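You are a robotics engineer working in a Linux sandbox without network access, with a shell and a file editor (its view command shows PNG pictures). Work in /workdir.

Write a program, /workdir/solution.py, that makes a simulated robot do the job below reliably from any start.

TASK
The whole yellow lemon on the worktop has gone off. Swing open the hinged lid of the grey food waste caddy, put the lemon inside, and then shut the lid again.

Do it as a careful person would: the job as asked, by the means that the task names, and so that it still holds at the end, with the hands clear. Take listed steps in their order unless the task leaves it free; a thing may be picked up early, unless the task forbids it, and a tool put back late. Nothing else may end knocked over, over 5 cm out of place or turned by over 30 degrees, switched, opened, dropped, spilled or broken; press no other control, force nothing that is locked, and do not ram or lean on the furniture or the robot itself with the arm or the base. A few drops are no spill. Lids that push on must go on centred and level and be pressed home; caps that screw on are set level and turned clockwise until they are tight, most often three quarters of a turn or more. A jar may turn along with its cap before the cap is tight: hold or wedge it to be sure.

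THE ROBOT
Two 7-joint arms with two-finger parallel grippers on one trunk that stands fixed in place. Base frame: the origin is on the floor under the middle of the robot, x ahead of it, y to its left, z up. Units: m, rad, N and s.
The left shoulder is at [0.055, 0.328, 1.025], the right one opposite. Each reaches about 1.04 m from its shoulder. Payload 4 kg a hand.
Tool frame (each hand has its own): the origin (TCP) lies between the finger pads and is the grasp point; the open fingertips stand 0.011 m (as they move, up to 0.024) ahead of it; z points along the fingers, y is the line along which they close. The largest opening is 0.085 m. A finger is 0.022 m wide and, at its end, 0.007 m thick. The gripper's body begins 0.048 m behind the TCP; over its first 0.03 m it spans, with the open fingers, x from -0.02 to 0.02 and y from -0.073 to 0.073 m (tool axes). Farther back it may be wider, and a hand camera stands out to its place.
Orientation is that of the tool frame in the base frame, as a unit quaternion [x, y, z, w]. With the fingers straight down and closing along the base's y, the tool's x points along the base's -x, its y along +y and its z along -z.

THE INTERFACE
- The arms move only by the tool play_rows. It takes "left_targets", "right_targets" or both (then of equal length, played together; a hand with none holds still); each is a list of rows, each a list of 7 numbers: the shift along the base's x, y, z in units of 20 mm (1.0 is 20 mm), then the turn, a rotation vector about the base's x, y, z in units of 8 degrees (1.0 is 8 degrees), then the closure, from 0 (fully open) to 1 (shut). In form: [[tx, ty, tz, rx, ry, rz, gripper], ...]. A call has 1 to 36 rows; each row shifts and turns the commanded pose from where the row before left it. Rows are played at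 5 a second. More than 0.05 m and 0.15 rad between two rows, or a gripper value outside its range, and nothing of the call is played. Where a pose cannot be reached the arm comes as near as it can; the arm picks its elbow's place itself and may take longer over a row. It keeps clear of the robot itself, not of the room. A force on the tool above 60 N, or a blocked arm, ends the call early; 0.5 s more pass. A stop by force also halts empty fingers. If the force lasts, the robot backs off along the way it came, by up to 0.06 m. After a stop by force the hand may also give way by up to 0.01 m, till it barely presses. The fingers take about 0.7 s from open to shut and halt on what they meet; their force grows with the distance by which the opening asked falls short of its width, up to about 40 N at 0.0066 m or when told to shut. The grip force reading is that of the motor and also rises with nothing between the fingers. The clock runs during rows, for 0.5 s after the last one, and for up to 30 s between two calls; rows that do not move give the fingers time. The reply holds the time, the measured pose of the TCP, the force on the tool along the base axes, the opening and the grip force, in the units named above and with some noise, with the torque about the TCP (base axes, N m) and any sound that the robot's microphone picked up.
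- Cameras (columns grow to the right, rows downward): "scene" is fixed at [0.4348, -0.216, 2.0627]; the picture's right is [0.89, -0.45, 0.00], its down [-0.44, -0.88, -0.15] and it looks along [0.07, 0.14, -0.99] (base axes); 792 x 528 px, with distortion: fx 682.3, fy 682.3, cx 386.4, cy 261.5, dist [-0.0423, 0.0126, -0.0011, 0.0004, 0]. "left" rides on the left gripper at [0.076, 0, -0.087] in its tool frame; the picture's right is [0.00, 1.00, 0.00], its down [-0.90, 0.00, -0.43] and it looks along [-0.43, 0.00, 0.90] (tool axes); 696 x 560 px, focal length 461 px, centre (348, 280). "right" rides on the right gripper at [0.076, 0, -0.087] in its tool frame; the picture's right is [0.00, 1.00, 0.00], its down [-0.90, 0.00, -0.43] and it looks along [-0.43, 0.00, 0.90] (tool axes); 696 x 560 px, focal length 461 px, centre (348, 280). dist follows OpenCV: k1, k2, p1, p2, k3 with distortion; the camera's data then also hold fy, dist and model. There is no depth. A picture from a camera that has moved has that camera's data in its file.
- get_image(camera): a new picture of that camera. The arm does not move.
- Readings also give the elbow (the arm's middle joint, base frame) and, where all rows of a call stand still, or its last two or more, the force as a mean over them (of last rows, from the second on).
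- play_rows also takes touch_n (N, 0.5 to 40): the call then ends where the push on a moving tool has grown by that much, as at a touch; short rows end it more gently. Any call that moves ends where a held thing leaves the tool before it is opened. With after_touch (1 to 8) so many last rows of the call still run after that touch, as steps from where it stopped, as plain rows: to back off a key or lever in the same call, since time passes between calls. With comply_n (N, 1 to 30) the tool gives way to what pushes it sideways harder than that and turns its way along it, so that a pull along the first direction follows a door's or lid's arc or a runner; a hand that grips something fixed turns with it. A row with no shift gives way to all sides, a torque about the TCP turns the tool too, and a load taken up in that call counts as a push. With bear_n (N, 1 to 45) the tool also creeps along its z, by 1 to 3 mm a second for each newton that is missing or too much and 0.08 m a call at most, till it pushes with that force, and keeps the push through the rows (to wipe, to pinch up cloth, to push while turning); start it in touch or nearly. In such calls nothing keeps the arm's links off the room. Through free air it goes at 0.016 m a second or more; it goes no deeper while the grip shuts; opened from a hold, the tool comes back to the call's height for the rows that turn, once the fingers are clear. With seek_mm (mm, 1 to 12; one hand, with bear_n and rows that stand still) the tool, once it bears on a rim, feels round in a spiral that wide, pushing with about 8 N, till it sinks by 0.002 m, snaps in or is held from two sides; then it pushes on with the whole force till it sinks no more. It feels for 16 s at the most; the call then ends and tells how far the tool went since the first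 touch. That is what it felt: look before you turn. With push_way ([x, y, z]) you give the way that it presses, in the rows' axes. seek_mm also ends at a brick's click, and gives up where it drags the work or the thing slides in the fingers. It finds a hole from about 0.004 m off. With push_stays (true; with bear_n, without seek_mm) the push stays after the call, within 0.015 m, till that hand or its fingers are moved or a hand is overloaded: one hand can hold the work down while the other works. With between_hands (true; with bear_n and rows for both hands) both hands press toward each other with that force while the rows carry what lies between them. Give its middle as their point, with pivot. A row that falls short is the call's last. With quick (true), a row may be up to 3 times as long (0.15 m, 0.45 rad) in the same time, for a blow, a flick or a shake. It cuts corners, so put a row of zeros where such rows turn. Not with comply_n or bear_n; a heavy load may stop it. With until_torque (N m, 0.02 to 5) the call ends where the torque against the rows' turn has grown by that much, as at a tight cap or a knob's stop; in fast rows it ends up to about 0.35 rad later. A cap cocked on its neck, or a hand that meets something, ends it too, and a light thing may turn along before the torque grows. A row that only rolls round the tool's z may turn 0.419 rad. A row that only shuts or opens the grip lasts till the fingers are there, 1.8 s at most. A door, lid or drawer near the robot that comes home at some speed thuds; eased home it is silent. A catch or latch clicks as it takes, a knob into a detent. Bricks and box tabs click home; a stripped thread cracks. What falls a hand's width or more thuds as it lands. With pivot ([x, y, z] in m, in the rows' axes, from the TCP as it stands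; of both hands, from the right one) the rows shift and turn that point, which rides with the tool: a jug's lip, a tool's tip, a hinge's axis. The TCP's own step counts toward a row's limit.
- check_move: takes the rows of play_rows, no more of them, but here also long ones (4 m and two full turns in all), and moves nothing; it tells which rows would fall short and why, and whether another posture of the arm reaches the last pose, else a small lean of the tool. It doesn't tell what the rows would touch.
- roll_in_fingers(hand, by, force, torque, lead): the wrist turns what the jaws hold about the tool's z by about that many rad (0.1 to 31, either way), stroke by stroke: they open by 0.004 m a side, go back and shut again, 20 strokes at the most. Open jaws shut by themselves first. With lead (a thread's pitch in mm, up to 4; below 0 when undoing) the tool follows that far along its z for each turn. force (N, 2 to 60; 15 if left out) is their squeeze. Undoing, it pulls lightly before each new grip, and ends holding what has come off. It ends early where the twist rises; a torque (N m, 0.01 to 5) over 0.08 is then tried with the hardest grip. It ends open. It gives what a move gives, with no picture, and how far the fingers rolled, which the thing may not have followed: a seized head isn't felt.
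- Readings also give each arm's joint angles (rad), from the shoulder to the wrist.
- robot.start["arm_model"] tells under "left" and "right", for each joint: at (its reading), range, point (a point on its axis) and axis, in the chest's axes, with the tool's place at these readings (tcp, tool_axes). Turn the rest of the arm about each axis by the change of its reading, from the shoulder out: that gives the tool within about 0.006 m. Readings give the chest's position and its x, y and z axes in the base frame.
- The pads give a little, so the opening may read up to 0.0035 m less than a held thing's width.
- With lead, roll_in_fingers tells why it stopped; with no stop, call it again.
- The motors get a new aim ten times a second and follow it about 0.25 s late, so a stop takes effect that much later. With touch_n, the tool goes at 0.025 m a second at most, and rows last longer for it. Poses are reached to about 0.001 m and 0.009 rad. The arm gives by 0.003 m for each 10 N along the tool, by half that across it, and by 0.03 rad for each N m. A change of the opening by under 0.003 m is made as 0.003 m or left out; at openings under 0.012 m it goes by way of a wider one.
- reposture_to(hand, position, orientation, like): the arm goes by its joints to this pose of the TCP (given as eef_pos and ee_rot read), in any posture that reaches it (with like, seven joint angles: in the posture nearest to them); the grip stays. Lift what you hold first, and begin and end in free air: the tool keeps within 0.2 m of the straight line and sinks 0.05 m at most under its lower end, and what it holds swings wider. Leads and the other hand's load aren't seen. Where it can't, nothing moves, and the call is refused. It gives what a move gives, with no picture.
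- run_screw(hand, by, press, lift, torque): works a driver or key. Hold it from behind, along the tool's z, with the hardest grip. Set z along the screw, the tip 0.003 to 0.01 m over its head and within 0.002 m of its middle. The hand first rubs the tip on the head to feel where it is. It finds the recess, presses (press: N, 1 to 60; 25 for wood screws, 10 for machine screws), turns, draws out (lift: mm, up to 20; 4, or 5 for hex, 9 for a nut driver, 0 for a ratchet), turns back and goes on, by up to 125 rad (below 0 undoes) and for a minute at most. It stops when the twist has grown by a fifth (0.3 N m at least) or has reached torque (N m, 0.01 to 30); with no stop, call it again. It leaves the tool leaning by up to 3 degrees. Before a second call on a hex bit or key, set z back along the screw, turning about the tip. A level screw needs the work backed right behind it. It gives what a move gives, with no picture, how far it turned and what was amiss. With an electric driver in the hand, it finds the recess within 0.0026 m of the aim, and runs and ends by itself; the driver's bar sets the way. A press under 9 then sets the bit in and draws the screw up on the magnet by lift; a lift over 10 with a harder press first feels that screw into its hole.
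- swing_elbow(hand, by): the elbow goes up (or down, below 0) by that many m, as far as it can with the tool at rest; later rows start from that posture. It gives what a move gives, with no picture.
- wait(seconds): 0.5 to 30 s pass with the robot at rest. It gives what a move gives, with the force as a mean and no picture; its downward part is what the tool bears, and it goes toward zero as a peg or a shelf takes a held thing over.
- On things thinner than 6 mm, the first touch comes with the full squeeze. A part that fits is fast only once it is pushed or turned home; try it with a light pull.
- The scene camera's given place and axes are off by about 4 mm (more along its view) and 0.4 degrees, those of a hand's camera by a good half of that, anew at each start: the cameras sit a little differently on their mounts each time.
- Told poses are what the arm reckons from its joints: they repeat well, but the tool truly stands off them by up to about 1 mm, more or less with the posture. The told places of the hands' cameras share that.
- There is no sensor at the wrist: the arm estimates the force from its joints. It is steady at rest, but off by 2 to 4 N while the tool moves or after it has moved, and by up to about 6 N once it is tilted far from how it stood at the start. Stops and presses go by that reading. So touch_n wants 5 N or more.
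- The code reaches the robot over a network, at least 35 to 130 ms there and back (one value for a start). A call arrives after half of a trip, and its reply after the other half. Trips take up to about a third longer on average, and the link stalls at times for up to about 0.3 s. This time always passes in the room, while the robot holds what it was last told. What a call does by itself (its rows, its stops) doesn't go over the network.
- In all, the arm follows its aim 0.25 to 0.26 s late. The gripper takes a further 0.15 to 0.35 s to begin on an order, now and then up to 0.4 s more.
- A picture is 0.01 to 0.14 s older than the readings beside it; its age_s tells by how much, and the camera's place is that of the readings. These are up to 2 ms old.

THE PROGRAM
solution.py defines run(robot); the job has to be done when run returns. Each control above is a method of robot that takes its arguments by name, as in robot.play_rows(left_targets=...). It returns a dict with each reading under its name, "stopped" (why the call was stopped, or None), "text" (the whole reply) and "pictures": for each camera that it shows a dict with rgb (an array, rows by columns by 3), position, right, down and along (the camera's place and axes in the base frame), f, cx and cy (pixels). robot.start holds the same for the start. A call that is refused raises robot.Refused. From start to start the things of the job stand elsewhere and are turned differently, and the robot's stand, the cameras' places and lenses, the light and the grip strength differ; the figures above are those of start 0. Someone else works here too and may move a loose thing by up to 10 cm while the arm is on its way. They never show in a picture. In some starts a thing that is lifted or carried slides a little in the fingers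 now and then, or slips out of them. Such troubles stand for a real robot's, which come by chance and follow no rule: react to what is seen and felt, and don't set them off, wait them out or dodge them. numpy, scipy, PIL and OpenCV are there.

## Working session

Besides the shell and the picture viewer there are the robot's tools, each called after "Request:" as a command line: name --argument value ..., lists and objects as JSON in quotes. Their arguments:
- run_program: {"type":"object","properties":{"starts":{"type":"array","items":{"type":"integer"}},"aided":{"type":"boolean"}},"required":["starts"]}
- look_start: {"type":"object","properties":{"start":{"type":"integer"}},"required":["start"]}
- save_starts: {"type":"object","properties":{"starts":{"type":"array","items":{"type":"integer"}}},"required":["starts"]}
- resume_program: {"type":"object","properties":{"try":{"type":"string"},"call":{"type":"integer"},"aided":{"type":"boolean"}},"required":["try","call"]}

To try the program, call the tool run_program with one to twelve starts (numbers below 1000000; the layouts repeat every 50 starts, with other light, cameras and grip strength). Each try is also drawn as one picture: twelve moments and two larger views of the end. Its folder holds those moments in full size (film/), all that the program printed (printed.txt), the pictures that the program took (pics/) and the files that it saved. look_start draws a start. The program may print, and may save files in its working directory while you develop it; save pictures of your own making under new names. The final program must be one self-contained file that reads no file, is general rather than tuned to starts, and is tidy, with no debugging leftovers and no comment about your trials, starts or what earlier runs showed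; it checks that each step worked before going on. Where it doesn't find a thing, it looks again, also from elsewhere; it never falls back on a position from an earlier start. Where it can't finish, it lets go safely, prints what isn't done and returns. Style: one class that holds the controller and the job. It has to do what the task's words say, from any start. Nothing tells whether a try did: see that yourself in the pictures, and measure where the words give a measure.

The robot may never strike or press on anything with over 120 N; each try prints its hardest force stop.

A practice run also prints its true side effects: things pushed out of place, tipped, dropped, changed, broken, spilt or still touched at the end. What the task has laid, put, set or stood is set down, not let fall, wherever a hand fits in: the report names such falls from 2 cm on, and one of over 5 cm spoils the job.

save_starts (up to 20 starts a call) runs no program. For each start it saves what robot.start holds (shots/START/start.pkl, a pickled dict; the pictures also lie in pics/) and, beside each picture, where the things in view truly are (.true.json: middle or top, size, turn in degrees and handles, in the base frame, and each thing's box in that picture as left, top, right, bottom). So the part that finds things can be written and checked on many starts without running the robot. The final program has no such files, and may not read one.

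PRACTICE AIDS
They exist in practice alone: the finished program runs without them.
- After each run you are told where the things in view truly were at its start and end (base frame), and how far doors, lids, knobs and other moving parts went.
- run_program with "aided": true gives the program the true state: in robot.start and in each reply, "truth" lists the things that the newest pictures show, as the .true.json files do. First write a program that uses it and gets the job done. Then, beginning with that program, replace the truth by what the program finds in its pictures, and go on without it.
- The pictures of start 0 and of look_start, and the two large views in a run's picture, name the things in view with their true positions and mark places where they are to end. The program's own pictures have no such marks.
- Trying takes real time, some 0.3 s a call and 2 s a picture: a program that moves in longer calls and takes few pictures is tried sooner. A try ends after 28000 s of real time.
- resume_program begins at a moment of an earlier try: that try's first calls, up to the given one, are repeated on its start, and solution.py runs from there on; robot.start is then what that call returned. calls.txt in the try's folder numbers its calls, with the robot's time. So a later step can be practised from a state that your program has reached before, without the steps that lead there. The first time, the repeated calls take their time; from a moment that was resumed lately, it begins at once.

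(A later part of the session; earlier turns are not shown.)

```bash
cd /workdir; ls; ls runs | tail -20; wc -l dev/main.py; for s in 16 20 28 3 8 29 9 19; do echo == $s; grep -E 'plan|SWING|##|!!|False|thud' runs/019_start$s/log.txt | cut -c1-200 | head -40; done
```

```text
dev
pics
runs
shots
solution.py
start0
016_start28
016_start29
016_start4
016_start7
017_start1
017_start16
017_start29
017_start7
018_start16
018_start20
018_start26
018_start28
019_start16
019_start19
019_start20
019_start28
019_start29
019_start3
019_start8
019_start9
981 dev/main.py
== 16
 20.3 SWING 1.0 right [-0.009  0.     1.   ] [ 27.5   0.  -30.  -62.5] squeeze 0.006
 40.6 plan   0.0 lid  -0.0 caddy d [0. 0. 0.] yaw 0.0 tilt 0 tab in tool [-9.   0.6 13.9] w 0.0784 0.0 F [ 0.478  0.54  -0.4  ] T [-0.111 -0.146  0.1  ]
 42.3 plan   0.0 lid  -0.0 caddy d [0. 0. 0.] yaw 0.0 tilt 0 tab in tool [-9.2  0.1 14.3] w 0.07 17.5 F [ 1.13   0.146 -0.701] T [ 0.159 -0.163  0.09 ]
 45.2 plan  18.0 lid  17.8 caddy d [ 2.  1. -0.] yaw 0.0 tilt 0 tab in tool [-9.1  0.2 14.4] w 0.07 18.3 F [0.875 0.484 0.199] T [ 0.067 -0.029  0.05 ]
 48.2 plan  36.0 lid  36.1 caddy d [ 3.  1. -0.] yaw 0.0 tilt 0 tab in tool [-9.3  0.1 14.2] w 0.07 18.0 F [ 0.794 -0.111  1.799] T [ 0.233  0.079 -0.07 ]
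 51.1 plan  54.0 lid  54.2 caddy d [ 3.  1. -0.] yaw 0.0 tilt 0 tab in tool [-8.3  0.5 14.4] w 0.07 18.1 F [-1.358  3.318 -0.797] T [-0.152 -0.15  -0.26 ]
 54.0 plan  72.0 lid  73.2 caddy d [4. 1. 1.] yaw 0.0 tilt 1 tab in tool [-8.  -0.1 14.1] w 0.07 18.4 F [-0.138 -0.99  -0.4  ] T [ 0.373 -0.153  0.24 ]
 57.0 plan  90.0 lid  91.3 caddy d [4. 1. 1.] yaw 0.0 tilt 1 tab in tool [-8.4  0.2 14.9] w 0.07 17.9 F [0.151 1.09  0.1  ] T [-0.161  0.154 -0.16 ]
 61.7 plan 106.5 lid 103.3 caddy d [-9.  0.  0.] yaw 0.0 tilt 0 tab in tool [-8.2 -0.4 15. ] w 0.07 18.1 F [-0.95   1.141  1.902] T [ 0.004 -0.334 -0.26 ]
 67.0 plan  -1.0 lid 108.0 caddy d [-9.  0.  0.] yaw 0.0 tilt 0 tab in tool [-24.7   0.1  92.9] w 0.0852 0.1 F [-0.669  1.002 -0.399] T [-0.127 -0.336 -0.05 ]
 68.1 SWING 1.1 right [-0.009  0.     1.   ] [ 27.5   0.  -30.  -62.5] squeeze 0.006
 78.0 plan   0.0 lid 108.0 caddy d [0. 0. 0.] yaw 0.0 tilt 0 tab in tool [-8.1 -0.3 13.1] w 0.0784 0.0 F [-0.198  0.027  0.6  ] T [ 0.03  -0.155  0.02 ]
 79.7 plan 108.0 lid 108.0 caddy d [0. 0. 0.] yaw 0.0 tilt 0 tab in tool [-8.  -0.2 13.1] w 0.07 17.6 F [-0.422 -0.144  1.1  ] T [ 0.046 -0.107  0.04 ]
 83.4 plan  90.0 lid  90.9 caddy d [-2.  0.  1.] yaw 0.0 tilt 1 tab in tool [-9.   0.8 13. ] w 0.07 18.1 F [-0.37   1.763 -2.501] T [-0.118 -0.206  0.03 ]
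 87.2 plan  72.0 lid  73.4 caddy d [ 3. -0. -0.] yaw 0.0 tilt 0 tab in tool [-9.   0.6 13.3] w 0.07 17.9 F [-0.137  1.229 -0.001] T [-0.075  0.192 -0.09 ]
 90.1 plan  54.0 lid  54.4 caddy d [ 3. -0. -0.] yaw 0.0 tilt 0 tab in tool [-8.4  0.  12.4] w 0.07 17.3 F [0.214 1.586 0.899] T [ 0.25  -0.094 -0.03 ]
 93.0 plan  36.0 lid  35.7 caddy d [ 3. -0.  1.] yaw -1.0 tilt 1 tab in tool [-8.1  0.5 12.9] w 0.07 17.9 F [ 1.73  -0.637 -0.801] T [0.089 0.059 0.09 ]
 95.9 plan  18.0 lid  17.1 caddy d [ 2. -0.  1.] yaw 0.0 tilt 1 tab in tool [-8.1 -0.4 12.4] w 0.07 18.0 F [0.153 0.383 0.4  ] T [ 0.069 -0.161  0.17 ]
101.4 plan  -0.6 lid  -0.0 caddy d [-0. -1.  0.] yaw 0.0 tilt 0 tab in tool [-8.1 -0.2 13. ] w 0.07 18.0 F [-1.167  1.066  1.3  ] T [-0.299 -0.121  0.19 ]
106.6 plan  -1.0 lid  -0.0 caddy d [-1. -1.  0.] yaw 0.0 tilt 0 tab in tool [-18.8  -1.   86.4] w 0.0852 0.0 F [ 1.092  1.366 -0.302] T [-0.114 -0.025 -0.1  ]
108.8 SWING 3.6 right [-0.009  0.     1.   ] [ 42.5   5.  -25.  -57.5] squeeze 0.006
120.2 plan   0.0 lid  -0.0 caddy d [0. 0. 0.] yaw 0.0 tilt 0 tab in tool [-10.7  -1.   10.9] w 0.0784 0.1 F [-0.168 -0.483  1.199] T [ 0.065 -0.191  0.2  ]
122.3 plan   0.0 lid  -0.0 caddy d [-0. -1. -0.] yaw 0.0 tilt 0 tab in tool [-11.1   0.1  12.6] w 0.07 17.5 F [-0.839  2.737  2.502] T [-0.171 -0.148 -0.26 ]
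125.3 plan  18.0 lid  17.5 caddy d [ 1. -0.  0.] yaw 0.0 tilt 0 tab in tool [-12.1  -0.   12.9] w 0.07 18.3 F [ 0.82   0.09  -0.399] T [ 0.085 -0.042  0.22 ]
128.3 plan  36.0 lid  35.4 caddy d [ 1. -0.  0.] yaw 0.0 tilt 0 tab in tool [-11.4   0.4  13.5] w 0.07 17.9 F [-2.113  0.792  1.599] T [ 0.034  0.026 -0.03 ]
131.3 plan  54.0 lid  53.2 caddy d [ 1. -1. -0.] yaw 0.0 tilt 0 tab in tool [-11.5   0.   13.3] w 0.07 17.8 F [ 1.67  -0.33   1.001] T [ 0.029  0.067 -0.01 ]
134.2 plan  72.0 lid  71.3 caddy d [ 1. -0.  0.] yaw 0.0 tilt 0 tab in tool [-11.2  -0.3  13.6] w 0.07 17.8 F [ 1.152 -1.168  0.8  ] T [ 0.088  0.271 -0.04 ]
137.1 plan  90.0 lid  89.4 caddy d [ 1. -0.  0.] yaw 0.0 tilt 0 tab in tool [-10.7   0.3  14.3] w 0.07 17.5 F [0.705 0.003 1.901] T [-0.096 -0.037 -0.06 ]
141.9 plan 106.5 lid 106.1 caddy d [ 1. -0.  0.] yaw 0.0 tilt 0 tab in tool [-10.6  -0.4  14.4] w 0.07 18.0 F [ 0.045 -1.12   3.899] T [0.189 0.055 0.15 ]
147.0 plan  -1.0 lid 108.0 caddy d [ 1. -0.  0.] yaw 0.0 tilt 0 tab in tool [-19.8  -0.2  97.2] w 0.0852 0.1 F [ 1.289 -0.176 -0.799] T [-0.089 -0.058 -0.1  ]
148.1 SWING 3.6 right [-0.009  0.     1.   ] [ 42.5   5.  -25.  -57.5] squeeze 0.006
157.8 plan   0.0 lid 108.0 caddy d [0. 0. 0.] yaw 0.0 tilt 0 tab in tool [-8.3  0.5 13. ] w 0.0784 0.0 F [ 0.596 -0.084  1.799] T [0.076 0.181 0.12 ]
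159.8 plan 108.0 lid 108.0 caddy d [0. 0. 0.] yaw 0.0 tilt 0 tab in tool [-8.2  0.3 13.3] w 0.07 18.0 F [0.142 0.283 2.   ] T [ 0.001  0.151 -0.01 ]
162.7 plan  90.0 lid  90.7 caddy d [ 0. -0.  1.] yaw 0.0 tilt 0 tab in tool [-9.1  0.2 12.8] w 0.07 18.4 F [-1.618  1.439 -1.698] T [ 0.057 -0.028  0.08 ]
165.8 plan  72.0 lid  72.6 caddy d [ 1.  1. -0.] yaw 0.0 tilt 0 tab in tool [-8.7  0.3 13.1] w 0.07 17.8 F [-0.272  0.947 -1.199] T [ 0.032  0.016 -0.08 ]
168.8 plan  54.0 lid  54.0 caddy d [ 2. -0.  1.] yaw 0.0 tilt 0 tab in tool [-8.7  0.3 13. ] w 0.07 18.1 F [0.028 0.904 3.   ] T [ 0.009  0.14  -0.13 ]
171.9 plan  36.0 lid  35.5 caddy d [ 2. -0.  1.] yaw 0.0 tilt 1 tab in tool [-8.  -0.1 13.1] w 0.07 17.7 F [ 2.361  0.275 -0.402] T [0.035 0.106 0.07 ]
174.8 plan  18.0 lid  17.6 caddy d [ 2. -0.  1.] yaw 0.0 tilt 1 tab in tool [-7.4  0.5 13. ] w 0.07 17.9 F [ 0.253  0.369 -0.5  ] T [ 0.265 -0.269  0.02 ]
180.4 plan  -0.6 lid  -0.0 caddy d [-2.  0.  0.] yaw 0.0 tilt 0 tab in tool [-10.7   0.3  13.5] w 0.07 18.2 F [-0.724  2.019  3.501] T [-0.301 -0.13   0.11 ]
186.4 plan  -1.0 lid  -0.0 caddy d [-3. -1.  0.] yaw 0.0 tilt 0 tab in tool [-16.2   0.   86.5] w 0.0852 0.1 F [-1.247  1.184  0.701] T [-0.088  0.022  0.08 ]
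== 20
 20.2 SWING 1.1 right [-0.009  0.122  1.   ] [20.  17.5 17.5 17.5] squeeze 0.006
 38.4 plan   0.0 lid  -0.0 caddy d [0. 0. 0.] yaw 0.0 tilt 0 tab in tool [-8.1  2.1  9.6] w 0.0783 0.2 F [ 1.351 -1.807 -0.2  ] T [-0.048 -0.011  0.27 ]
 40.0 plan   0.0 lid  -0.0 caddy d [-2.  1.  0.] yaw 0.0 tilt 0 tab in tool [-7.7  0.  10.7] w 0.0705 17.8 F [ 0.079 -0.063  1.5  ] T [0.054 0.033 0.14 ]
 43.0 plan  18.0 lid  17.7 caddy d [-0.  1. -0.] yaw 0.0 tilt 0 tab in tool [-8.2 -0.   9.8] w 0.0705 17.4 F [-0.568 -2.672 -1.095] T [0.161 0.127 0.309]
 46.1 plan  36.0 lid  36.1 caddy d [-0.  1. -0.] yaw 0.0 tilt 0 tab in tool [-8.4  0.1  9.8] w 0.0705 18.2 F [ 0.195 -3.319 -0.596] T [ 0.299 -0.174  0.43 ]
 49.0 plan  54.0 lid  54.3 caddy d [ 1.  2. -0.] yaw 0.0 tilt 0 tab in tool [-8.3  0.1  9.8] w 0.0705 18.0 F [-0.566 -2.671 -0.195] T [ 0.286 -0.019  0.369]
 51.8 plan  72.0 lid  73.5 caddy d [ 3.  3. -0.] yaw 0.0 tilt 0 tab in tool [-8.3 -0.4  8.5] w 0.0705 17.8 F [-1.065 -3.564 -1.693] T [-0.084  0.086  0.42 ]
 54.7 plan  90.0 lid  92.8 caddy d [3. 2. 1.] yaw 0.0 tilt 1 tab in tool [-8.4 -0.4  9.5] w 0.0705 17.4 F [-1.013 -0.724 -3.397] T [0.09  0.029 0.13 ]
 60.1 plan 106.5 lid 104.9 caddy d [-7.  1.  0.] yaw 0.0 tilt 0 tab in tool [-9.  -0.2  9.4] w 0.0705 17.6 F [-1.442 -2.314  1.406] T [0.093 0.001 0.15 ]
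 65.6 plan  -1.0 lid 108.0 caddy d [-8.  1.  0.] yaw 0.0 tilt 0 tab in tool [-10.2   5.8  75.4] w 0.0853 0.0 F [-1.364 -3.301  0.608] T [-0.487  0.153  0.321]
 68.0 SWING 1.1 right [-0.009  0.122  1.   ] [17.5 17.5 17.5 17.5] squeeze 0.006
 80.6 plan   0.0 lid 108.0 caddy d [0. 0. 0.] yaw 0.0 tilt 0 tab in tool [-8.6  0.8 12. ] w 0.0783 0.1 F [-2.098 -1.897  0.7  ] T [-0.302  0.199  0.341]
 82.1 plan 108.0 lid 107.8 caddy d [0. 0. 0.] yaw 0.0 tilt 0 tab in tool [-8.9 -0.  13.2] w 0.0705 18.2 F [-2.277 -2.269  0.9  ] T [-0.041  0.216  0.32 ]
 84.9 plan  90.0 lid  89.4 caddy d [-3. -2.  1.] yaw -1.0 tilt 1 tab in tool [-8.7  0.2 12.8] w 0.0705 18.1 F [-1.167 -2.8   -3.502] T [-0.29  -0.084  0.4  ]
 88.0 plan  72.0 lid  71.0 caddy d [-1. -2. -0.] yaw -1.0 tilt 0 tab in tool [-9.7 -0.  12.4] w 0.0705 18.2 F [-1.959 -2.663 -1.201] T [-0.549  0.028  0.221]
 90.8 plan  54.0 lid  52.4 caddy d [-2. -2. -0.] yaw -1.0 tilt 0 tab in tool [-9.5  0.7 13.3] w 0.0705 17.5 F [-1.778 -3.074 -0.202] T [-0.063  0.     0.69 ]
 93.6 plan  36.0 lid  34.2 caddy d [-1. -3. -0.] yaw -1.0 tilt 0 tab in tool [-9.6  0.5 13.3] w 0.0705 18.6 F [-0.983 -3.215  0.797] T [-0.11   0.039  0.4  ]
 96.4 plan  18.0 lid  15.9 caddy d [-2. -4. -0.] yaw -1.0 tilt 0 tab in tool [-9.7  0.4 13.4] w 0.0705 18.2 F [-1.355 -3.036  0.298] T [-0.162 -0.086  0.41 ]
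102.7   .. right None [("right joints allow a turn about the tool's z of", [2.094, -4.363]), ('heard', 'thud')] [-1.9, 0.7, 9.4] [-0.473 -0.636  8.43 ] 0.020 [0.298, 0.723, 0.0, 0.654, 0.222, 1.515, -
102.7   ## heard: thud
102.7 plan  -0.6 lid  -0.0 caddy d [-2. -4. -0.] yaw -1.0 tilt 0 tab in tool [-9.   0.2 13.5] w 0.0705 18.1 F [-1.743 -1.025  9.401] T [-0.106 -0.237  0.06 ]
108.3 plan  -1.0 lid  -0.0 caddy d [-2. -4. -0.] yaw -1.0 tilt 0 tab in tool [-16.1   1.2  81.5] w 0.0853 0.1 F [-0.55  -1.753 -0.902] T [ 0.114 -0.004  0.11 ]
110.5 SWING 3.6 right [-0.009  0.     1.   ] [ 42.5  17.5   2.5 -15. ] squeeze 0.006
122.1 plan   0.0 lid  -0.0 caddy d [0. 0. 0.] yaw 0.0 tilt 0 tab in tool [-11.9  -0.5  13.3] w 0.0783 0.5 F [ 1.37  -2.576  0.994] T [-0.042 -0.004  0.29 ]
123.8 plan   0.0 lid  -0.0 caddy d [0. 0. 0.] yaw 0.0 tilt 0 tab in tool [-12.3   0.5  13.7] w 0.0699 18.7 F [ 0.439 -1.668  2.297] T [ 0.049 -0.067  0.21 ]
126.9 plan  18.0 lid  17.6 caddy d [ 1.  0. -0.] yaw 0.0 tilt 0 tab in tool [-11.7  -0.1  13.7] w 0.0699 18.8 F [ 0.575 -2.434  0.596] T [0.171 0.079 0.46 ]
129.7 plan  36.0 lid  35.6 caddy d [ 2.  1. -0.] yaw 0.0 tilt 0 tab in tool [-12.1   0.   14. ] w 0.0699 18.6 F [ 0.499 -1.588  0.297] T [-0.083  0.134  0.23 ]
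132.6 plan  54.0 lid  53.9 caddy d [ 3.  1. -0.] yaw 0.0 tilt 0 tab in tool [-12.3  -0.   14.2] w 0.0699 18.7 F [ 0.049 -3.688  0.195] T [ 0.223 -0.016  0.49 ]
135.5 plan  72.0 lid  72.8 caddy d [ 4.  2. -0.] yaw 0.0 tilt 0 tab in tool [-12.7   0.3  14.4] w 0.0699 18.1 F [-0.967 -3.492 -1.903] T [-0.077 -0.001  0.55 ]
138.3 plan  90.0 lid  91.7 caddy d [4. 2. 1.] yaw 0.0 tilt 1 tab in tool [-12.   -0.1  14.5] w 0.0699 18.7 F [-0.083 -2.276 -2.203] T [-0.151  0.022  0.27 ]
143.1 plan 106.5 lid 103.1 caddy d [-8.  1.  0.] yaw 0.0 tilt 0 tab in tool [-12.7   0.2  14.2] w 0.0699 18.8 F [-1.099 -3.511  2.498] T [ 0.117 -0.019  0.72 ]
148.6 plan  -1.0 lid 108.0 caddy d [-8.  1.  0.] yaw 0.0 tilt 0 tab in tool [-22.6   5.9  76.5] w 0.0853 0.1 F [-0.334 -2.587  0.397] T [ 0.004 -0.043  0.32 ]
150.5 SWING 3.7 right [-0.009  0.     1.   ] [ 42.5  17.5   5.  -12.5] squeeze 0.006
160.0 plan   0.0 lid 108.0 caddy d [0. 0. 0.] yaw 0.0 tilt 0 tab in tool [-7.6  0.7 14.5] w 0.0783 0.0 F [-1.801 -2.14   1.506] T [-0.115  0.175  0.32 ]
161.8 plan 108.0 lid 107.8 caddy d [-1.  1. -0.] yaw 0.0 tilt 0 tab in tool [-7.8  0.1 15.1] w 0.0699 18.4 F [-2.953 -1.95   3.606] T [-0.091  0.234  0.219]
164.7 plan  90.0 lid  89.6 caddy d [-2.  1. -0.] yaw 0.0 tilt 0 tab in tool [-8.3  0.  15.6] w 0.0699 19.3 F [-1.088 -3.011 -2.191] T [-0.412  0.008  0.34 ]
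167.5 plan  72.0 lid  72.0 caddy d [ 1.  1. -0.] yaw 0.0 tilt 0 tab in tool [-8.7 -0.6 15.3] w 0.0699 18.3 F [-2.288 -2.26  -0.894] T [-0.221 -0.075  0.43 ]
170.3 plan  54.0 lid  53.8 caddy d [ 1.  2. -0.] yaw 0.0 tilt 0 tab in tool [-8.4  0.3 15.8] w 0.0699 18.7 F [-1.066 -4.063  1.712] T [0.076 0.03  0.72 ]
173.2 plan  36.0 lid  35.2 caddy d [ 1.  1. -0.] yaw 0.0 tilt 0 tab in tool [-8.8  0.  15.6] w 0.0699 18.9 F [-0.472 -2.732  2.208] T [0.341 0.081 0.44 ]
176.0 plan  18.0 lid  17.3 caddy d [-2.  1. -0.] yaw 0.0 tilt 0 tab in tool [-8.1 -0.2 14.7] w 0.0699 18.5 F [ 0.848 -2.409  0.407] T [-0.011  0.128  0.44 ]
== 28
 20.5 SWING 0.8 right [-0.009  0.     1.   ] [ 25.    2.5 -27.5 -60. ] squeeze 0.006
 38.1 plan   0.0 lid  -0.0 caddy d [0. 0. 0.] yaw 0.0 tilt 0 tab in tool [-8.3 -0.4 12.5] w 0.0783 0.0 F [ 2.013  0.674 -0.895] T [0.022 0.045 0.07 ]
 40.1 plan   0.0 lid  -0.0 caddy d [0. 0. 0.] yaw 0.0 tilt 0 tab in tool [-8.8 -0.3 13.3] w 0.0699 18.9 F [1.339 1.121 0.202] T [-0.175  0.187  0.009]
 43.1 plan  18.0 lid  18.0 caddy d [ 1. -0.  0.] yaw 0.0 tilt 0 tab in tool [-8.5 -0.1 12.8] w 0.0699 18.8 F [ 0.402  2.145 -1.602] T [-0.241  0.098 -0.201]
 46.2 plan  36.0 lid  36.2 caddy d [ 2. -1.  0.] yaw 0.0 tilt 0 tab in tool [-7.8  0.5 13.4] w 0.0699 18.2 F [ 0.58  0.94 -0.4 ] T [-0.174 -0.014 -0.13 ]
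 49.2 plan  54.0 lid  54.3 caddy d [ 3. -1.  0.] yaw 0.0 tilt 0 tab in tool [-8.2  0.3 13.9] w 0.0699 18.6 F [ 1.254  2.057 -2.199] T [-0.277 -0.019 -0.161]
 52.5 plan  72.0 lid  73.0 caddy d [ 4. -2.  1.] yaw 0.0 tilt 0 tab in tool [-8.2  0.1 13.8] w 0.0699 18.2 F [ 0.9    0.893 -2.599] T [-0.054  0.004  0.01 ]
 55.5 plan  90.0 lid  91.4 caddy d [ 4. -2.  1.] yaw 0.0 tilt 1 tab in tool [-7.7  0.1 14.3] w 0.0699 18.6 F [ 0.855  0.58  -2.398] T [-0.183  0.058 -0.021]
 60.4 plan 106.5 lid 101.7 caddy d [-15.  -3.  -0.] yaw 0.0 tilt 0 tab in tool [-7.6  0.3 14.2] w 0.0699 19.3 F [0.074 0.41  5.4  ] T [-0.059  0.107  0.15 ]
 66.1 plan  -1.0 lid 108.0 caddy d [-15.  -3.  -0.] yaw 0.0 tilt 0 tab in tool [-28.8   0.9  87.9] w 0.0853 0.1 F [ 1.029  1.387 -1.299] T [-0.085 -0.081  0.02 ]
 67.2 SWING 0.7 right [-0.009  0.     1.   ] [ 20.   -2.5 -32.5 -62.5] squeeze 0.006
 77.4 plan   0.0 lid 108.0 caddy d [0. 0. 0.] yaw 0.0 tilt 0 tab in tool [-8.3  0.6 12.6] w 0.0783 0.0 F [1.291 2.15  0.299] T [-0.282  0.062 -0.14 ]
 79.4 plan 108.0 lid 108.0 caddy d [0. 0. 0.] yaw 0.0 tilt 0 tab in tool [-8.2 -0.  13.1] w 0.0699 19.5 F [ 0.978  2.194 -0.201] T [-0.268 -0.023 -0.12 ]
 82.7 plan  90.0 lid  91.3 caddy d [-0.  0.  1.] yaw 0.0 tilt 1 tab in tool [-8.6  0.4 13.6] w 0.0699 19.1 F [-0.359  0.847 -2.201] T [-0.148  0.018  0.04 ]
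 85.7 plan  72.0 lid  73.0 caddy d [1. 0. 0.] yaw 0.0 tilt 0 tab in tool [-9.   0.4 12.3] w 0.0699 18.8 F [-0.849  0.086 -1.2  ] T [-0.201  0.067 -0.03 ]
 88.8 plan  54.0 lid  54.5 caddy d [ 2.  1. -0.] yaw 1.0 tilt 0 tab in tool [-7.9  0.1 12.4] w 0.0699 18.8 F [1.697 0.498 2.   ] T [0.093 0.188 0.01 ]
 91.9 plan  36.0 lid  35.4 caddy d [1. 0. 1.] yaw 0.0 tilt 1 tab in tool [-8.1 -0.2 12.3] w 0.0699 18.9 F [ 0.982  0.852 -0.   ] T [-0.098 -0.085 -0.06 ]
 95.0 plan  18.0 lid  17.7 caddy d [0. 1. 1.] yaw 0.0 tilt 1 tab in tool [-8.2 -0.  13. ] w 0.0699 19.2 F [2.186 1.929 0.2  ] T [-0.215  0.107 -0.1  ]
100.7   ## heard: thud
100.7 plan  -0.6 lid  -0.0 caddy d [-0.  1. -0.] yaw 0.0 tilt 0 tab in tool [-8.7  0.4 12.9] w 0.0699 19.1 F [0.757 0.854 2.6  ] T [-0.049  0.036  0.06 ]
106.0 plan  -1.0 lid  -0.0 caddy d [-1.  0. -0.] yaw 0.0 tilt 0 tab in tool [-18.2  -1.1  86.5] w 0.0853 0.0 F [ 0.492  0.314 -0.8  ] T [-0.058  0.04   0.01 ]
< truncated lines 133-253 >
....6 lid  -0.0 caddy d [-1. -2.  1.] yaw 0.0 tilt 1 tab in tool [ 6.   0.1 15.4] w 0.0698 18.0 F [-0.022 -1.525  1.698] T [ 0.588 -0.114 -0.2  ]
111.8 plan  -1.0 lid  -0.0 caddy d [-1. -2.  1.] yaw 0.0 tilt 1 tab in tool [  2.8   1.4 104.2] w 0.0853 0.1 F [-0.49  -1.177  1.598] T [ 0.307 -0.219 -0.27 ]
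114.2 SWING 4.4 right [ 0.009  0.    -1.   ] [ -45.   -92.5 -132.5 -172.5] squeeze 0.006
129.7 plan   0.0 lid  -0.0 caddy d [0. 0. 0.] yaw 0.0 tilt 1 tab in tool [-8.5  0.5 16.5] w 0.0785 0.0 F [ 0.675 -1.13   1.199] T [ 0.242 -0.009 -0.2  ]
131.2 plan   0.0 lid  -0.0 caddy d [-1. -0. -0.] yaw -1.0 tilt 1 tab in tool [-8.1  0.4 17.8] w 0.0698 17.3 F [ 0.862 -1.595  2.999] T [ 0.248 -0.104 -0.11 ]
134.1 plan  18.0 lid  17.4 caddy d [-1. -1. -0.] yaw 0.0 tilt 1 tab in tool [-9.9 -0.2 16.8] w 0.0698 17.6 F [ 0.762 -0.013 -0.6  ] T [ 0.237  0.107 -0.03 ]
137.1 plan  36.0 lid  35.3 caddy d [ 1. -2. -0.] yaw -1.0 tilt 1 tab in tool [-10.1  -0.5  15.5] w 0.0698 16.7 F [ 1.323 -0.865  0.7  ] T [ 0.309 -0.069 -0.02 ]
140.0 plan  54.0 lid  52.7 caddy d [ 1. -2. -0.] yaw -1.0 tilt 0 tab in tool [-11.5  -0.5  16.3] w 0.0698 17.5 F [ 1.436 -1.144  1.9  ] T [ 0.155 -0.142 -0.21 ]
142.9 plan  72.0 lid  69.5 caddy d [-0. -2.  1.] yaw -1.0 tilt 1 tab in tool [-12.7  -0.6  16.1] w 0.0698 17.7 F [-0.088 -1.117  2.799] T [ 0.222 -0.093 -0.28 ]
146.1 plan  90.0 lid  81.9 caddy d [-6. -2.  5.] yaw -1.0 tilt 4 tab in tool [-13.2   0.5  15.3] w 0.0698 17.6 F [ 0.436 -1.876  3.499] T [ 0.357  0.211 -0.43 ]
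151.0   !! right stopped in row 13 (right hand): the held thing left the tool; the commanded pose is now the measured one [("right joints allow a turn about the tool's z of", [2.094, -4.189])] [2.8, 0
151.0 plan 106.5 lid 106.3 caddy d [ 2. -1. -0.] yaw -1.0 tilt 1 tab in tool [-13.1   4.2  16.3] w 0.0677 0.3 F [-2.293 -1.799  1.997] T [ 0.633 -0.228 -0.29 ]
156.4 plan  -1.0 lid 108.0 caddy d [ 2. -1. -0.] yaw -1.0 tilt 1 tab in tool [-19.9   5.9 104.4] w 0.0853 0.1 F [-0.978 -1.046 -0.302] T [ 0.486  0.025 -0.16 ]
163.8 SWING 4.4 right [ 0.009  0.    -1.   ] [ -45.   -92.5 -132.5 -172.5] squeeze 0.006
181.7 plan   0.0 lid 108.0 caddy d [0. 0. 0.] yaw 0.0 tilt 1 tab in tool [-7.4  1.7 13.9] w 0.0785 0.0 F [-0.708 -1.62  -0.506] T [ 0.585  0.061 -0.26 ]
183.7 plan 108.0 lid 108.0 caddy d [-1.  1.  0.] yaw 0.0 tilt 1 tab in tool [-7.2 -0.7 14. ] w 0.0698 18.0 F [-0.462 -1.186  0.096] T [ 0.536 -0.026 -0.22 ]
186.6 plan  90.0 lid  91.1 caddy d [-2.  1.  0.] yaw -1.0 tilt 1 tab in tool [-8.1 -0.6 14.4] w 0.0698 17.1 F [ 1.216 -0.766 -3.202] T [ 0.363  0.269 -0.169]
189.6 plan  72.0 lid  73.4 caddy d [1. 1. 0.] yaw -1.0 tilt 1 tab in tool [-8.2 -0.5 13.5] w 0.0698 17.5 F [-0.628 -1.808  0.993] T [ 0.3   -0.085 -0.34 ]
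192.5 plan  54.0 lid  54.6 caddy d [-0.  1.  0.] yaw -1.0 tilt 1 tab in tool [-7.4  0.1 13.5] w 0.0698 17.4 F [-1.008 -0.45   2.098] T [ 0.398 -0.283 -0.251]
195.5 plan  36.0 lid  36.4 caddy d [-2. -1. -0.] yaw -1.0 tilt 1 tab in tool [-7.5 -0.4 14.2] w 0.0698 17.4 F [-0.459 -0.209  2.299] T [ 0.366 -0.384 -0.331]
198.4 plan  18.0 lid  17.9 caddy d [-2.  0. -0.] yaw -1.0 tilt 1 tab in tool [-7.2 -0.1 14.6] w 0.0698 17.5 F [0.366 0.155 1.501] T [ 0.13  -0.096 -0.13 ]
204.3 plan  -0.6 lid  -0.0 caddy d [-5. -1. -0.] yaw -1.0 tilt 1 tab in tool [-7.2  0.3 17. ] w 0.0698 17.0 F [ 1.79  -0.874  6.498] T [ 0.384  0.344 -0.039]
== 9
 17.4 SWING 1.0 right [-0.009  0.122  1.   ] [12.5 12.5 12.5 12.5] squeeze 0.006
 32.9 plan   0.0 lid  -0.0 caddy d [0. 0. 0.] yaw 0.0 tilt 1 tab in tool [-7.  -0.5  8.7] w 0.0785 0.7 F [ 0.746  0.304 -0.4  ] T [0.182 0.006 0.07 ]
 34.6 plan   0.0 lid  -0.0 caddy d [ 1. -1.  0.] yaw 1.0 tilt 1 tab in tool [-6.8 -0.4  9.2] w 0.0705 17.1 F [-0.342 -1.061  1.503] T [ 0.25  -0.012  0.17 ]
 37.4 plan  18.0 lid  17.9 caddy d [ 3. -1.  0.] yaw 1.0 tilt 1 tab in tool [-7.3  0.1  9.9] w 0.0705 17.0 F [-0.956 -0.382 -1.4  ] T [ 0.02  -0.154  0.13 ]
 40.9 plan  36.0 lid  35.7 caddy d [ 3. -0.  0.] yaw 1.0 tilt 0 tab in tool [-6.6 -0.3  9.7] w 0.0705 16.4 F [-2.806 -0.646 -2.4  ] T [ 0.423 -0.236  0.281]
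 43.6 plan  54.0 lid  54.2 caddy d [ 4. -1.  0.] yaw 1.0 tilt 0 tab in tool [-7.6  0.2  9.4] w 0.0705 17.5 F [-2.759  2.773 -4.009] T [ 0.117 -0.339 -0.229]
 46.5 plan  72.0 lid  73.5 caddy d [ 6. -1.  1.] yaw 1.0 tilt 0 tab in tool [-7.2  0.3  9. ] w 0.0705 16.8 F [-3.977  0.412 -3.604] T [ 0.063 -0.21   0.001]
 50.4 plan  90.0 lid  93.2 caddy d [7. 1. 2.] yaw 1.0 tilt 1 tab in tool [-7.3  0.1  9.8] w 0.0705 16.8 F [-3.397  1.746 -4.307] T [ 0.098 -0.023 -0.08 ]
 56.0 plan 106.5 lid 102.7 caddy d [-11.  -3.  -1.] yaw 0.0 tilt 0 tab in tool [-7.6 -0.4  9.5] w 0.0705 17.2 F [-2.55   0.53  -2.503] T [ 0.14  -0.089  0.   ]
 60.9 plan  -1.0 lid 108.0 caddy d [-11.  -3.  -1.] yaw 1.0 tilt 0 tab in tool [-9.8  5.5 69.5] w 0.0853 0.0 F [-3.058  2.818 -1.609] T [ 0.032  0.086 -0.18 ]
 63.2 SWING 1.0 right [-0.009  0.122  1.   ] [15. 15. 15. 15.] squeeze 0.006
 75.6 plan   0.0 lid 108.0 caddy d [0. 0. 0.] yaw 0.0 tilt 0 tab in tool [-9.1  0.   8.5] w 0.0785 0.0 F [-3.126  2.306 -2.218] T [ 0.004 -0.051 -0.1  ]
 77.4 plan 108.0 lid 107.9 caddy d [0. 0. 0.] yaw 0.0 tilt 0 tab in tool [-8.3 -0.1  9.2] w 0.0705 17.2 F [-2.48   1.818 -3.114] T [-0.142 -0.244  0.001]
 80.3 plan  90.0 lid  90.0 caddy d [-4. -0.  1.] yaw 0.0 tilt 1 tab in tool [-8.6  0.4  9.2] w 0.0705 17.5 F [-1.67   0.193 -5.806] T [-0.138 -0.214 -0.01 ]
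 83.0 plan  72.0 lid  71.8 caddy d [-4. -0.  1.] yaw 0.0 tilt 1 tab in tool [-8.3  0.6  9. ] w 0.0705 17.3 F [-2.43   0.597 -4.409] T [-0.466 -0.333  0.13 ]
 85.8 plan  54.0 lid  54.3 caddy d [ 2. -0.  0.] yaw 0.0 tilt 0 tab in tool [-8.7  0.5  9.3] w 0.0705 17.1 F [-2.23   1.378 -4.312] T [-0.413 -0.391  0.02 ]
 88.5 plan  36.0 lid  36.0 caddy d [ 1. -1.  0.] yaw 0.0 tilt 0 tab in tool [-8.9 -0.   8.8] w 0.0705 16.5 F [-2.     1.66  -1.912] T [-0.304 -0.405  0.011]
 91.3 plan  18.0 lid  17.7 caddy d [-0. -2.  0.] yaw 0.0 tilt 0 tab in tool [-9.1 -0.5  9.1] w 0.07 16.6 F [-1.759  1.233  0.09 ] T [-0.292 -0.386  0.161]
 97.4 plan  -0.6 lid  -0.0 caddy d [-1. -3.  0.] yaw 0.0 tilt 0 tab in tool [-8.8 -0.   9.5] w 0.07 17.3 F [-0.032  2.237  4.391] T [-0.259  0.034  0.279]
102.3 plan  -1.0 lid  -0.0 caddy d [-1. -3.  0.] yaw 0.0 tilt 0 tab in tool [-17.3   1.3  81.1] w 0.0853 0.0 F [ 0.195  2.289 -1.308] T [-0.32  -0.06   0.099]
104.4 SWING 3.9 right [-0.009  0.122  1.   ] [42.5 17.5 17.5 17.5] squeeze 0.006
118.1 plan   0.0 lid  -0.0 caddy d [0. 0. 0.] yaw 0.0 tilt 0 tab in tool [-12.1  -0.2   7.2] w 0.0785 0.0 F [-0.744  1.21  -0.703] T [-0.099 -0.209 -0.02 ]
119.9 plan   0.0 lid  -0.0 caddy d [0. 0. 0.] yaw -1.0 tilt 0 tab in tool [-12.3   0.6   7.6] w 0.07 17.2 F [-0.173  1.739  1.398] T [-0.132 -0.083 -0.3  ]
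123.3 plan  18.0 lid  17.4 caddy d [0. 0. 0.] yaw -1.0 tilt 0 tab in tool [-11.7   0.5   7.9] w 0.07 17.2 F [-0.356  2.569 -2.203] T [-0.53  -0.262 -0.011]
126.1 plan  36.0 lid  35.2 caddy d [2. 3. 0.] yaw -2.0 tilt 0 tab in tool [-12.6   0.3   8.1] w 0.0695 17.5 F [-0.005  1.411 -3.601] T [-0.263 -0.53  -0.04 ]
129.4 plan  54.0 lid  53.6 caddy d [2. 3. 1.] yaw -3.0 tilt 0 tab in tool [-13.1   0.3   8.6] w 0.0693 17.2 F [-2.011  0.774 -1.805] T [-0.378 -0.333 -0.01 ]
130.7   !! right stopped in row 4 (right hand): the held thing left the tool; the commanded pose is now the measured one [("right joints allow a turn about the tool's z of", [1.396, -4.712]), ('heard'
130.7   ## heard: thud
130.7 plan  72.0 lid  -0.0 caddy d [2. 3. 1.] yaw -3.0 tilt 0 tab in tool [-166.6   20.2  141.8] w 0.0635 0.1 F [-1.818 -0.06  -3.203] T [ 0.119 -0.389  0.051]
135.4 plan  -1.0 lid  -0.0 caddy d [2. 1. 0.] yaw -3.0 tilt 0 tab in tool [-173.7   21.   219.8] w 0.0853 0.1 F [-1.634  1.328 -1.904] T [-0.148 -0.353 -0.05 ]
142.3 SWING 3.9 right [-0.009  0.122  1.   ] [42.5 17.5 17.5 17.5] squeeze 0.006
160.4 plan   0.0 lid  -0.0 caddy d [0. 0. 0.] yaw 0.0 tilt 0 tab in tool [-12.3   0.6   7.3] w 0.0785 0.0 F [-0.479  1.346 -1.802] T [-0.044 -0.267 -0.04 ]
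162.2 plan   0.0 lid  -0.0 caddy d [0. 0. 0.] yaw 0.0 tilt 0 tab in tool [-12.1   0.5   7.9] w 0.07 17.9 F [-1.28   0.318  1.998] T [-0.125 -0.16  -0.1  ]
166.3 plan  18.0 lid  17.5 caddy d [0. 0. 0.] yaw 0.0 tilt 0 tab in tool [-12.4  -0.1   8.3] w 0.07 17.2 F [-1.102 -0.004 -1.902] T [-0.213 -0.352  0.2  ]
169.7 plan  36.0 lid  35.3 caddy d [2. 2. 0.] yaw -1.0 tilt 0 tab in tool [-12.5   0.1   8.6] w 0.0695 17.9 F [-1.004  2.196 -2.104] T [-0.403 -0.125 -0.18 ]
172.4 plan  54.0 lid  53.7 caddy d [3. 3. 1.] yaw -1.0 tilt 0 tab in tool [-12.9   0.3   8.7] w 0.0695 16.8 F [-3.945  0.753 -2.507] T [-0.196 -0.284  0.02 ]
175.8   !! right stopped in row 4 (right hand): the held thing left the tool; the commanded pose is now the measured one [("right joints allow a turn about the tool's z of", [1.396, -4.712])] [1.3, 3.
175.8 plan  72.0 lid   0.9 caddy d [3. 3. 1.] yaw -1.0 tilt 0 tab in tool [-194.6   14.8  145.5] w 0.0645 0.2 F [-3.565  1.622 -3.007] T [-0.063 -0.476 -0.039]
180.5 plan  -1.0 lid  -0.0 caddy d [ 2.  4. -0.] yaw -1.0 tilt 0 tab in tool [-204.    21.   223.1] w 0.0853 0.1 F [-2.534  1.932 -2.406] T [ 0.179 -0.127 -0.04 ]
187.7 SWING 4.8 right [-0.009  0.     1.   ] [42.5 25.  20.  10. ] squeeze 0.006
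== 19
 20.4 SWING 1.5 right [-0.009  0.122  1.   ] [-2.5 -2.5 -2.5 -2.5] squeeze 0.006
 36.6 plan   0.0 lid  -0.0 caddy d [0. 0. 0.] yaw 0.0 tilt 0 tab in tool [-5.3  0.6  8. ] w 0.0785 0.3 F [2.091 1.48  3.7  ] T [-0.012  0.139 -0.05 ]
 38.6 plan   0.0 lid  -0.0 caddy d [-1.  0. -0.] yaw 0.0 tilt 0 tab in tool [-5.6 -0.5  9.6] w 0.07 17.8 F [-0.398  0.43   1.899] T [ 0.067 -0.019  0.01 ]
 41.7 plan  18.0 lid  18.0 caddy d [ 0.  1. -0.] yaw 0.0 tilt 0 tab in tool [-5.4  0.4  9.3] w 0.07 18.0 F [ 1.958 -1.505  0.503] T [0.227 0.424 0.08 ]
 44.8 plan  36.0 lid  36.4 caddy d [1. 1. 0.] yaw 0.0 tilt 0 tab in tool [-6.2 -0.2  9.2] w 0.07 18.0 F [-0.959  0.277 -1.401] T [ 0.032 -0.176  0.   ]
 47.9 plan  54.0 lid  54.9 caddy d [4. 1. 0.] yaw 0.0 tilt 0 tab in tool [-5.7  0.3  9.6] w 0.07 18.1 F [-0.793  0.855  0.198] T [-0.133  0.08  -0.3  ]
 50.9 plan  72.0 lid  74.8 caddy d [ 7. -0.  1.] yaw 0.0 tilt 0 tab in tool [-5.6 -0.6  8.8] w 0.07 18.1 F [ 1.647 -0.06   1.301] T [ 0.087  0.516 -0.031]
 54.0 plan  90.0 lid  94.6 caddy d [7. 2. 2.] yaw 0.0 tilt 2 tab in tool [-5.8 -0.5  9.2] w 0.07 17.1 F [ 3.141  1.48  -3.5  ] T [ 0.059 -0.121 -0.25 ]
 59.6 plan 106.5 lid 101.7 caddy d [-17.  -1.  -0.] yaw 0.0 tilt 0 tab in tool [-6.1 -0.1 10. ] w 0.07 18.7 F [ 2.693 -0.054 -1.198] T [ 0.196 -0.005 -0.05 ]
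 64.9 plan  -1.0 lid 108.0 caddy d [-18.  -1.  -0.] yaw -1.0 tilt 0 tab in tool [-14.3   6.7  67.2] w 0.0853 0.1 F [2.186 0.721 1.901] T [ 0.004  0.155 -0.21 ]
 67.6 SWING 1.7 right [-0.009  0.244  1.   ] [-2.5 -2.5 -2.5 -2.5] squeeze 0.006
 80.2 plan   0.0 lid 108.0 caddy d [0. 0. 0.] yaw 0.0 tilt 0 tab in tool [-7.3  0.9  6.3] w 0.0785 0.0 F [ 0.332 -0.299  3.3  ] T [-0.207  0.419 -0.24 ]
 82.2 plan 108.0 lid 108.0 caddy d [0. 0. 0.] yaw 0.0 tilt 0 tab in tool [-7.1 -0.   5.2] w 0.0694 17.9 F [-0.335  1.438  2.6  ] T [-0.217  0.267 -0.43 ]
 85.2 plan  90.0 lid  90.3 caddy d [-1.  0.  1.] yaw 0.0 tilt 1 tab in tool [-7.6  0.4  5.4] w 0.0694 17.6 F [ 0.685 -0.912 -1.3  ] T [-0.047 -0.06  -0.07 ]
 88.2 plan  72.0 lid  72.3 caddy d [-0. -1.  1.] yaw 0.0 tilt 0 tab in tool [-7.8  0.4  5.7] w 0.0694 17.2 F [-0.983 -1.702  1.299] T [ 0.01   0.567 -0.03 ]
 91.3 plan  54.0 lid  54.0 caddy d [ 2. -1.  0.] yaw 0.0 tilt 0 tab in tool [-7.7  0.5  5. ] w 0.0694 17.1 F [1.157 0.824 1.901] T [ 0.051  0.225 -0.42 ]
 94.3 plan  36.0 lid  35.5 caddy d [ 1. -0.  0.] yaw 0.0 tilt 0 tab in tool [-7.5  0.2  5.5] w 0.0694 17.5 F [-0.896 -2.141  2.199] T [0.269 0.113 0.02 ]
 97.5 plan  18.0 lid  17.4 caddy d [0. 0. 0.] yaw 0.0 tilt 0 tab in tool [-6.7  0.5  4.8] w 0.0694 18.0 F [ 1.323 -1.606  2.2  ] T [ 0.353  0.194 -0.01 ]
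103.9 plan  -0.6 lid  -0.0 caddy d [-0. -1. -0.] yaw 0.0 tilt 0 tab in tool [-6.6 -0.1  5.5] w 0.0694 17.5 F [-1.434  2.357  8.1  ] T [-0.111 -0.104 -0.05 ]
109.5 plan  -1.0 lid  -0.0 caddy d [-0. -1. -0.] yaw 0.0 tilt 0 tab in tool [-16.   -1.5  83.7] w 0.0853 0.1 F [ 1.157 -0.316  0.7  ] T [0.099 0.211 0.02 ]
111.6 SWING 4.9 right [-0.009  0.122  1.   ] [42.5 17.5 17.5 17.5] squeeze 0.006
124.2 plan   0.0 lid  -0.0 caddy d [0. 0. 0.] yaw 0.0 tilt 0 tab in tool [-11.6  -0.    7.7] w 0.0785 0.1 F [ 1.595 -0.229  2.101] T [ 0.258  0.375 -0.03 ]
126.2 plan   0.0 lid  -0.0 caddy d [0. 0. 0.] yaw 0.0 tilt 0 tab in tool [-11.9  -0.5   8.7] w 0.07 17.9 F [ 0.69  -0.504  5.   ] T [ 0.24   0.308 -0.17 ]
129.1 plan  18.0 lid  17.5 caddy d [2. 3. 0.] yaw -1.0 tilt 0 tab in tool [-11.7   0.2   8.9] w 0.0697 16.9 F [ 0.088  0.702 -0.199] T [-0.137  0.068 -0.1  ]
132.9 plan  36.0 lid  35.2 caddy d [1. 2. 0.] yaw -2.0 tilt 0 tab in tool [-12.4   0.9   9.5] w 0.0694 17.8 F [ 1.849 -0.817  1.901] T [-0.188  0.3   -0.03 ]
134.2   !! right stopped in row 3 (right hand): the held thing left the tool; the commanded pose is now the measured one [("right joints allow a turn about the tool's z of", [2.443, -4.887]), ('heard'
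134.2   ## heard: thud
134.2 plan  54.0 lid  -0.0 caddy d [2. 0. 0.] yaw -3.0 tilt 0 tab in tool [-92.9  18.9 115.5] w 0.0677 0.2 F [-0.123  1.07   0.401] T [-0.014  0.025 -0.22 ]
139.5 plan  -1.0 lid  -0.0 caddy d [2. 0. 0.] yaw -3.0 tilt 0 tab in tool [-100.8   22.2  192.3] w 0.0853 0.1 F [0.798 1.026 0.001] T [ 0.045  0.05  -0.14 ]
146.2 SWING 5.1 right [-0.009  0.122  1.   ] [42.5 17.5 17.5 17.5] squeeze 0.006
163.9 plan   0.0 lid  -0.0 caddy d [0. 0. 0.] yaw 0.0 tilt 0 tab in tool [-11.5   1.    7.8] w 0.0785 0.1 F [ 2.907 -0.308  2.592] T [0.231 0.319 0.019]
165.9 plan   0.0 lid  -0.0 caddy d [0. 0. 0.] yaw 0.0 tilt 0 tab in tool [-11.5  -0.2   9.1] w 0.07 17.5 F [1.15  0.064 4.297] T [ 0.157  0.263 -0.33 ]
168.7 plan  18.0 lid  17.3 caddy d [ 2.  3. -0.] yaw -2.0 tilt 0 tab in tool [-11.5   0.5   8.9] w 0.0697 16.3 F [ 0.488 -0.103 -0.301] T [ 0.12   0.036 -0.19 ]
171.5   !! right stopped in row 3 (right hand): the held thing left the tool; the commanded pose is now the measured one [("right joints allow a turn about the tool's z of", [2.443, -4.887]), ('heard'
171.5   ## heard: thud
171.5 plan  36.0 lid  -0.0 caddy d [ 1.  2. -0.] yaw -4.0 tilt 0 tab in tool [-69.5  16.2  95.6] w 0.0643 0.0 F [2.52  0.795 0.293] T [ 0.096  0.164 -0.12 ]
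176.8 plan  -1.0 lid  -0.0 caddy d [ 1.  2. -0.] yaw -4.0 tilt 0 tab in tool [-76.4  19.  172.4] w 0.0853 0.0 F [ 0.861 -0.284  0.297] T [ 0.218  0.066 -0.071]
183.3 SWING 6.4 right [-0.009  0.     1.   ] [42.5 15.  17.5 12.5] squeeze 0.006
201.2 plan   0.0 lid  -0.0 caddy d [0. 0. 0.] yaw 0.0 tilt 0 tab in tool [-11.6   1.1  13.6] w 0.0785 0.0 F [ 3.844 -0.04   3.187] T [ 0.143  0.656 -0.03 ]
203.4 plan   0.0 lid  -0.0 caddy d [-1.  1.  0.] yaw 0.0 tilt 0 tab in tool [-11.5  -0.6  14.4] w 0.07 18.0 F [ 2.83  -0.098  4.49 ] T [ 0.173  0.723 -0.04 ]
```

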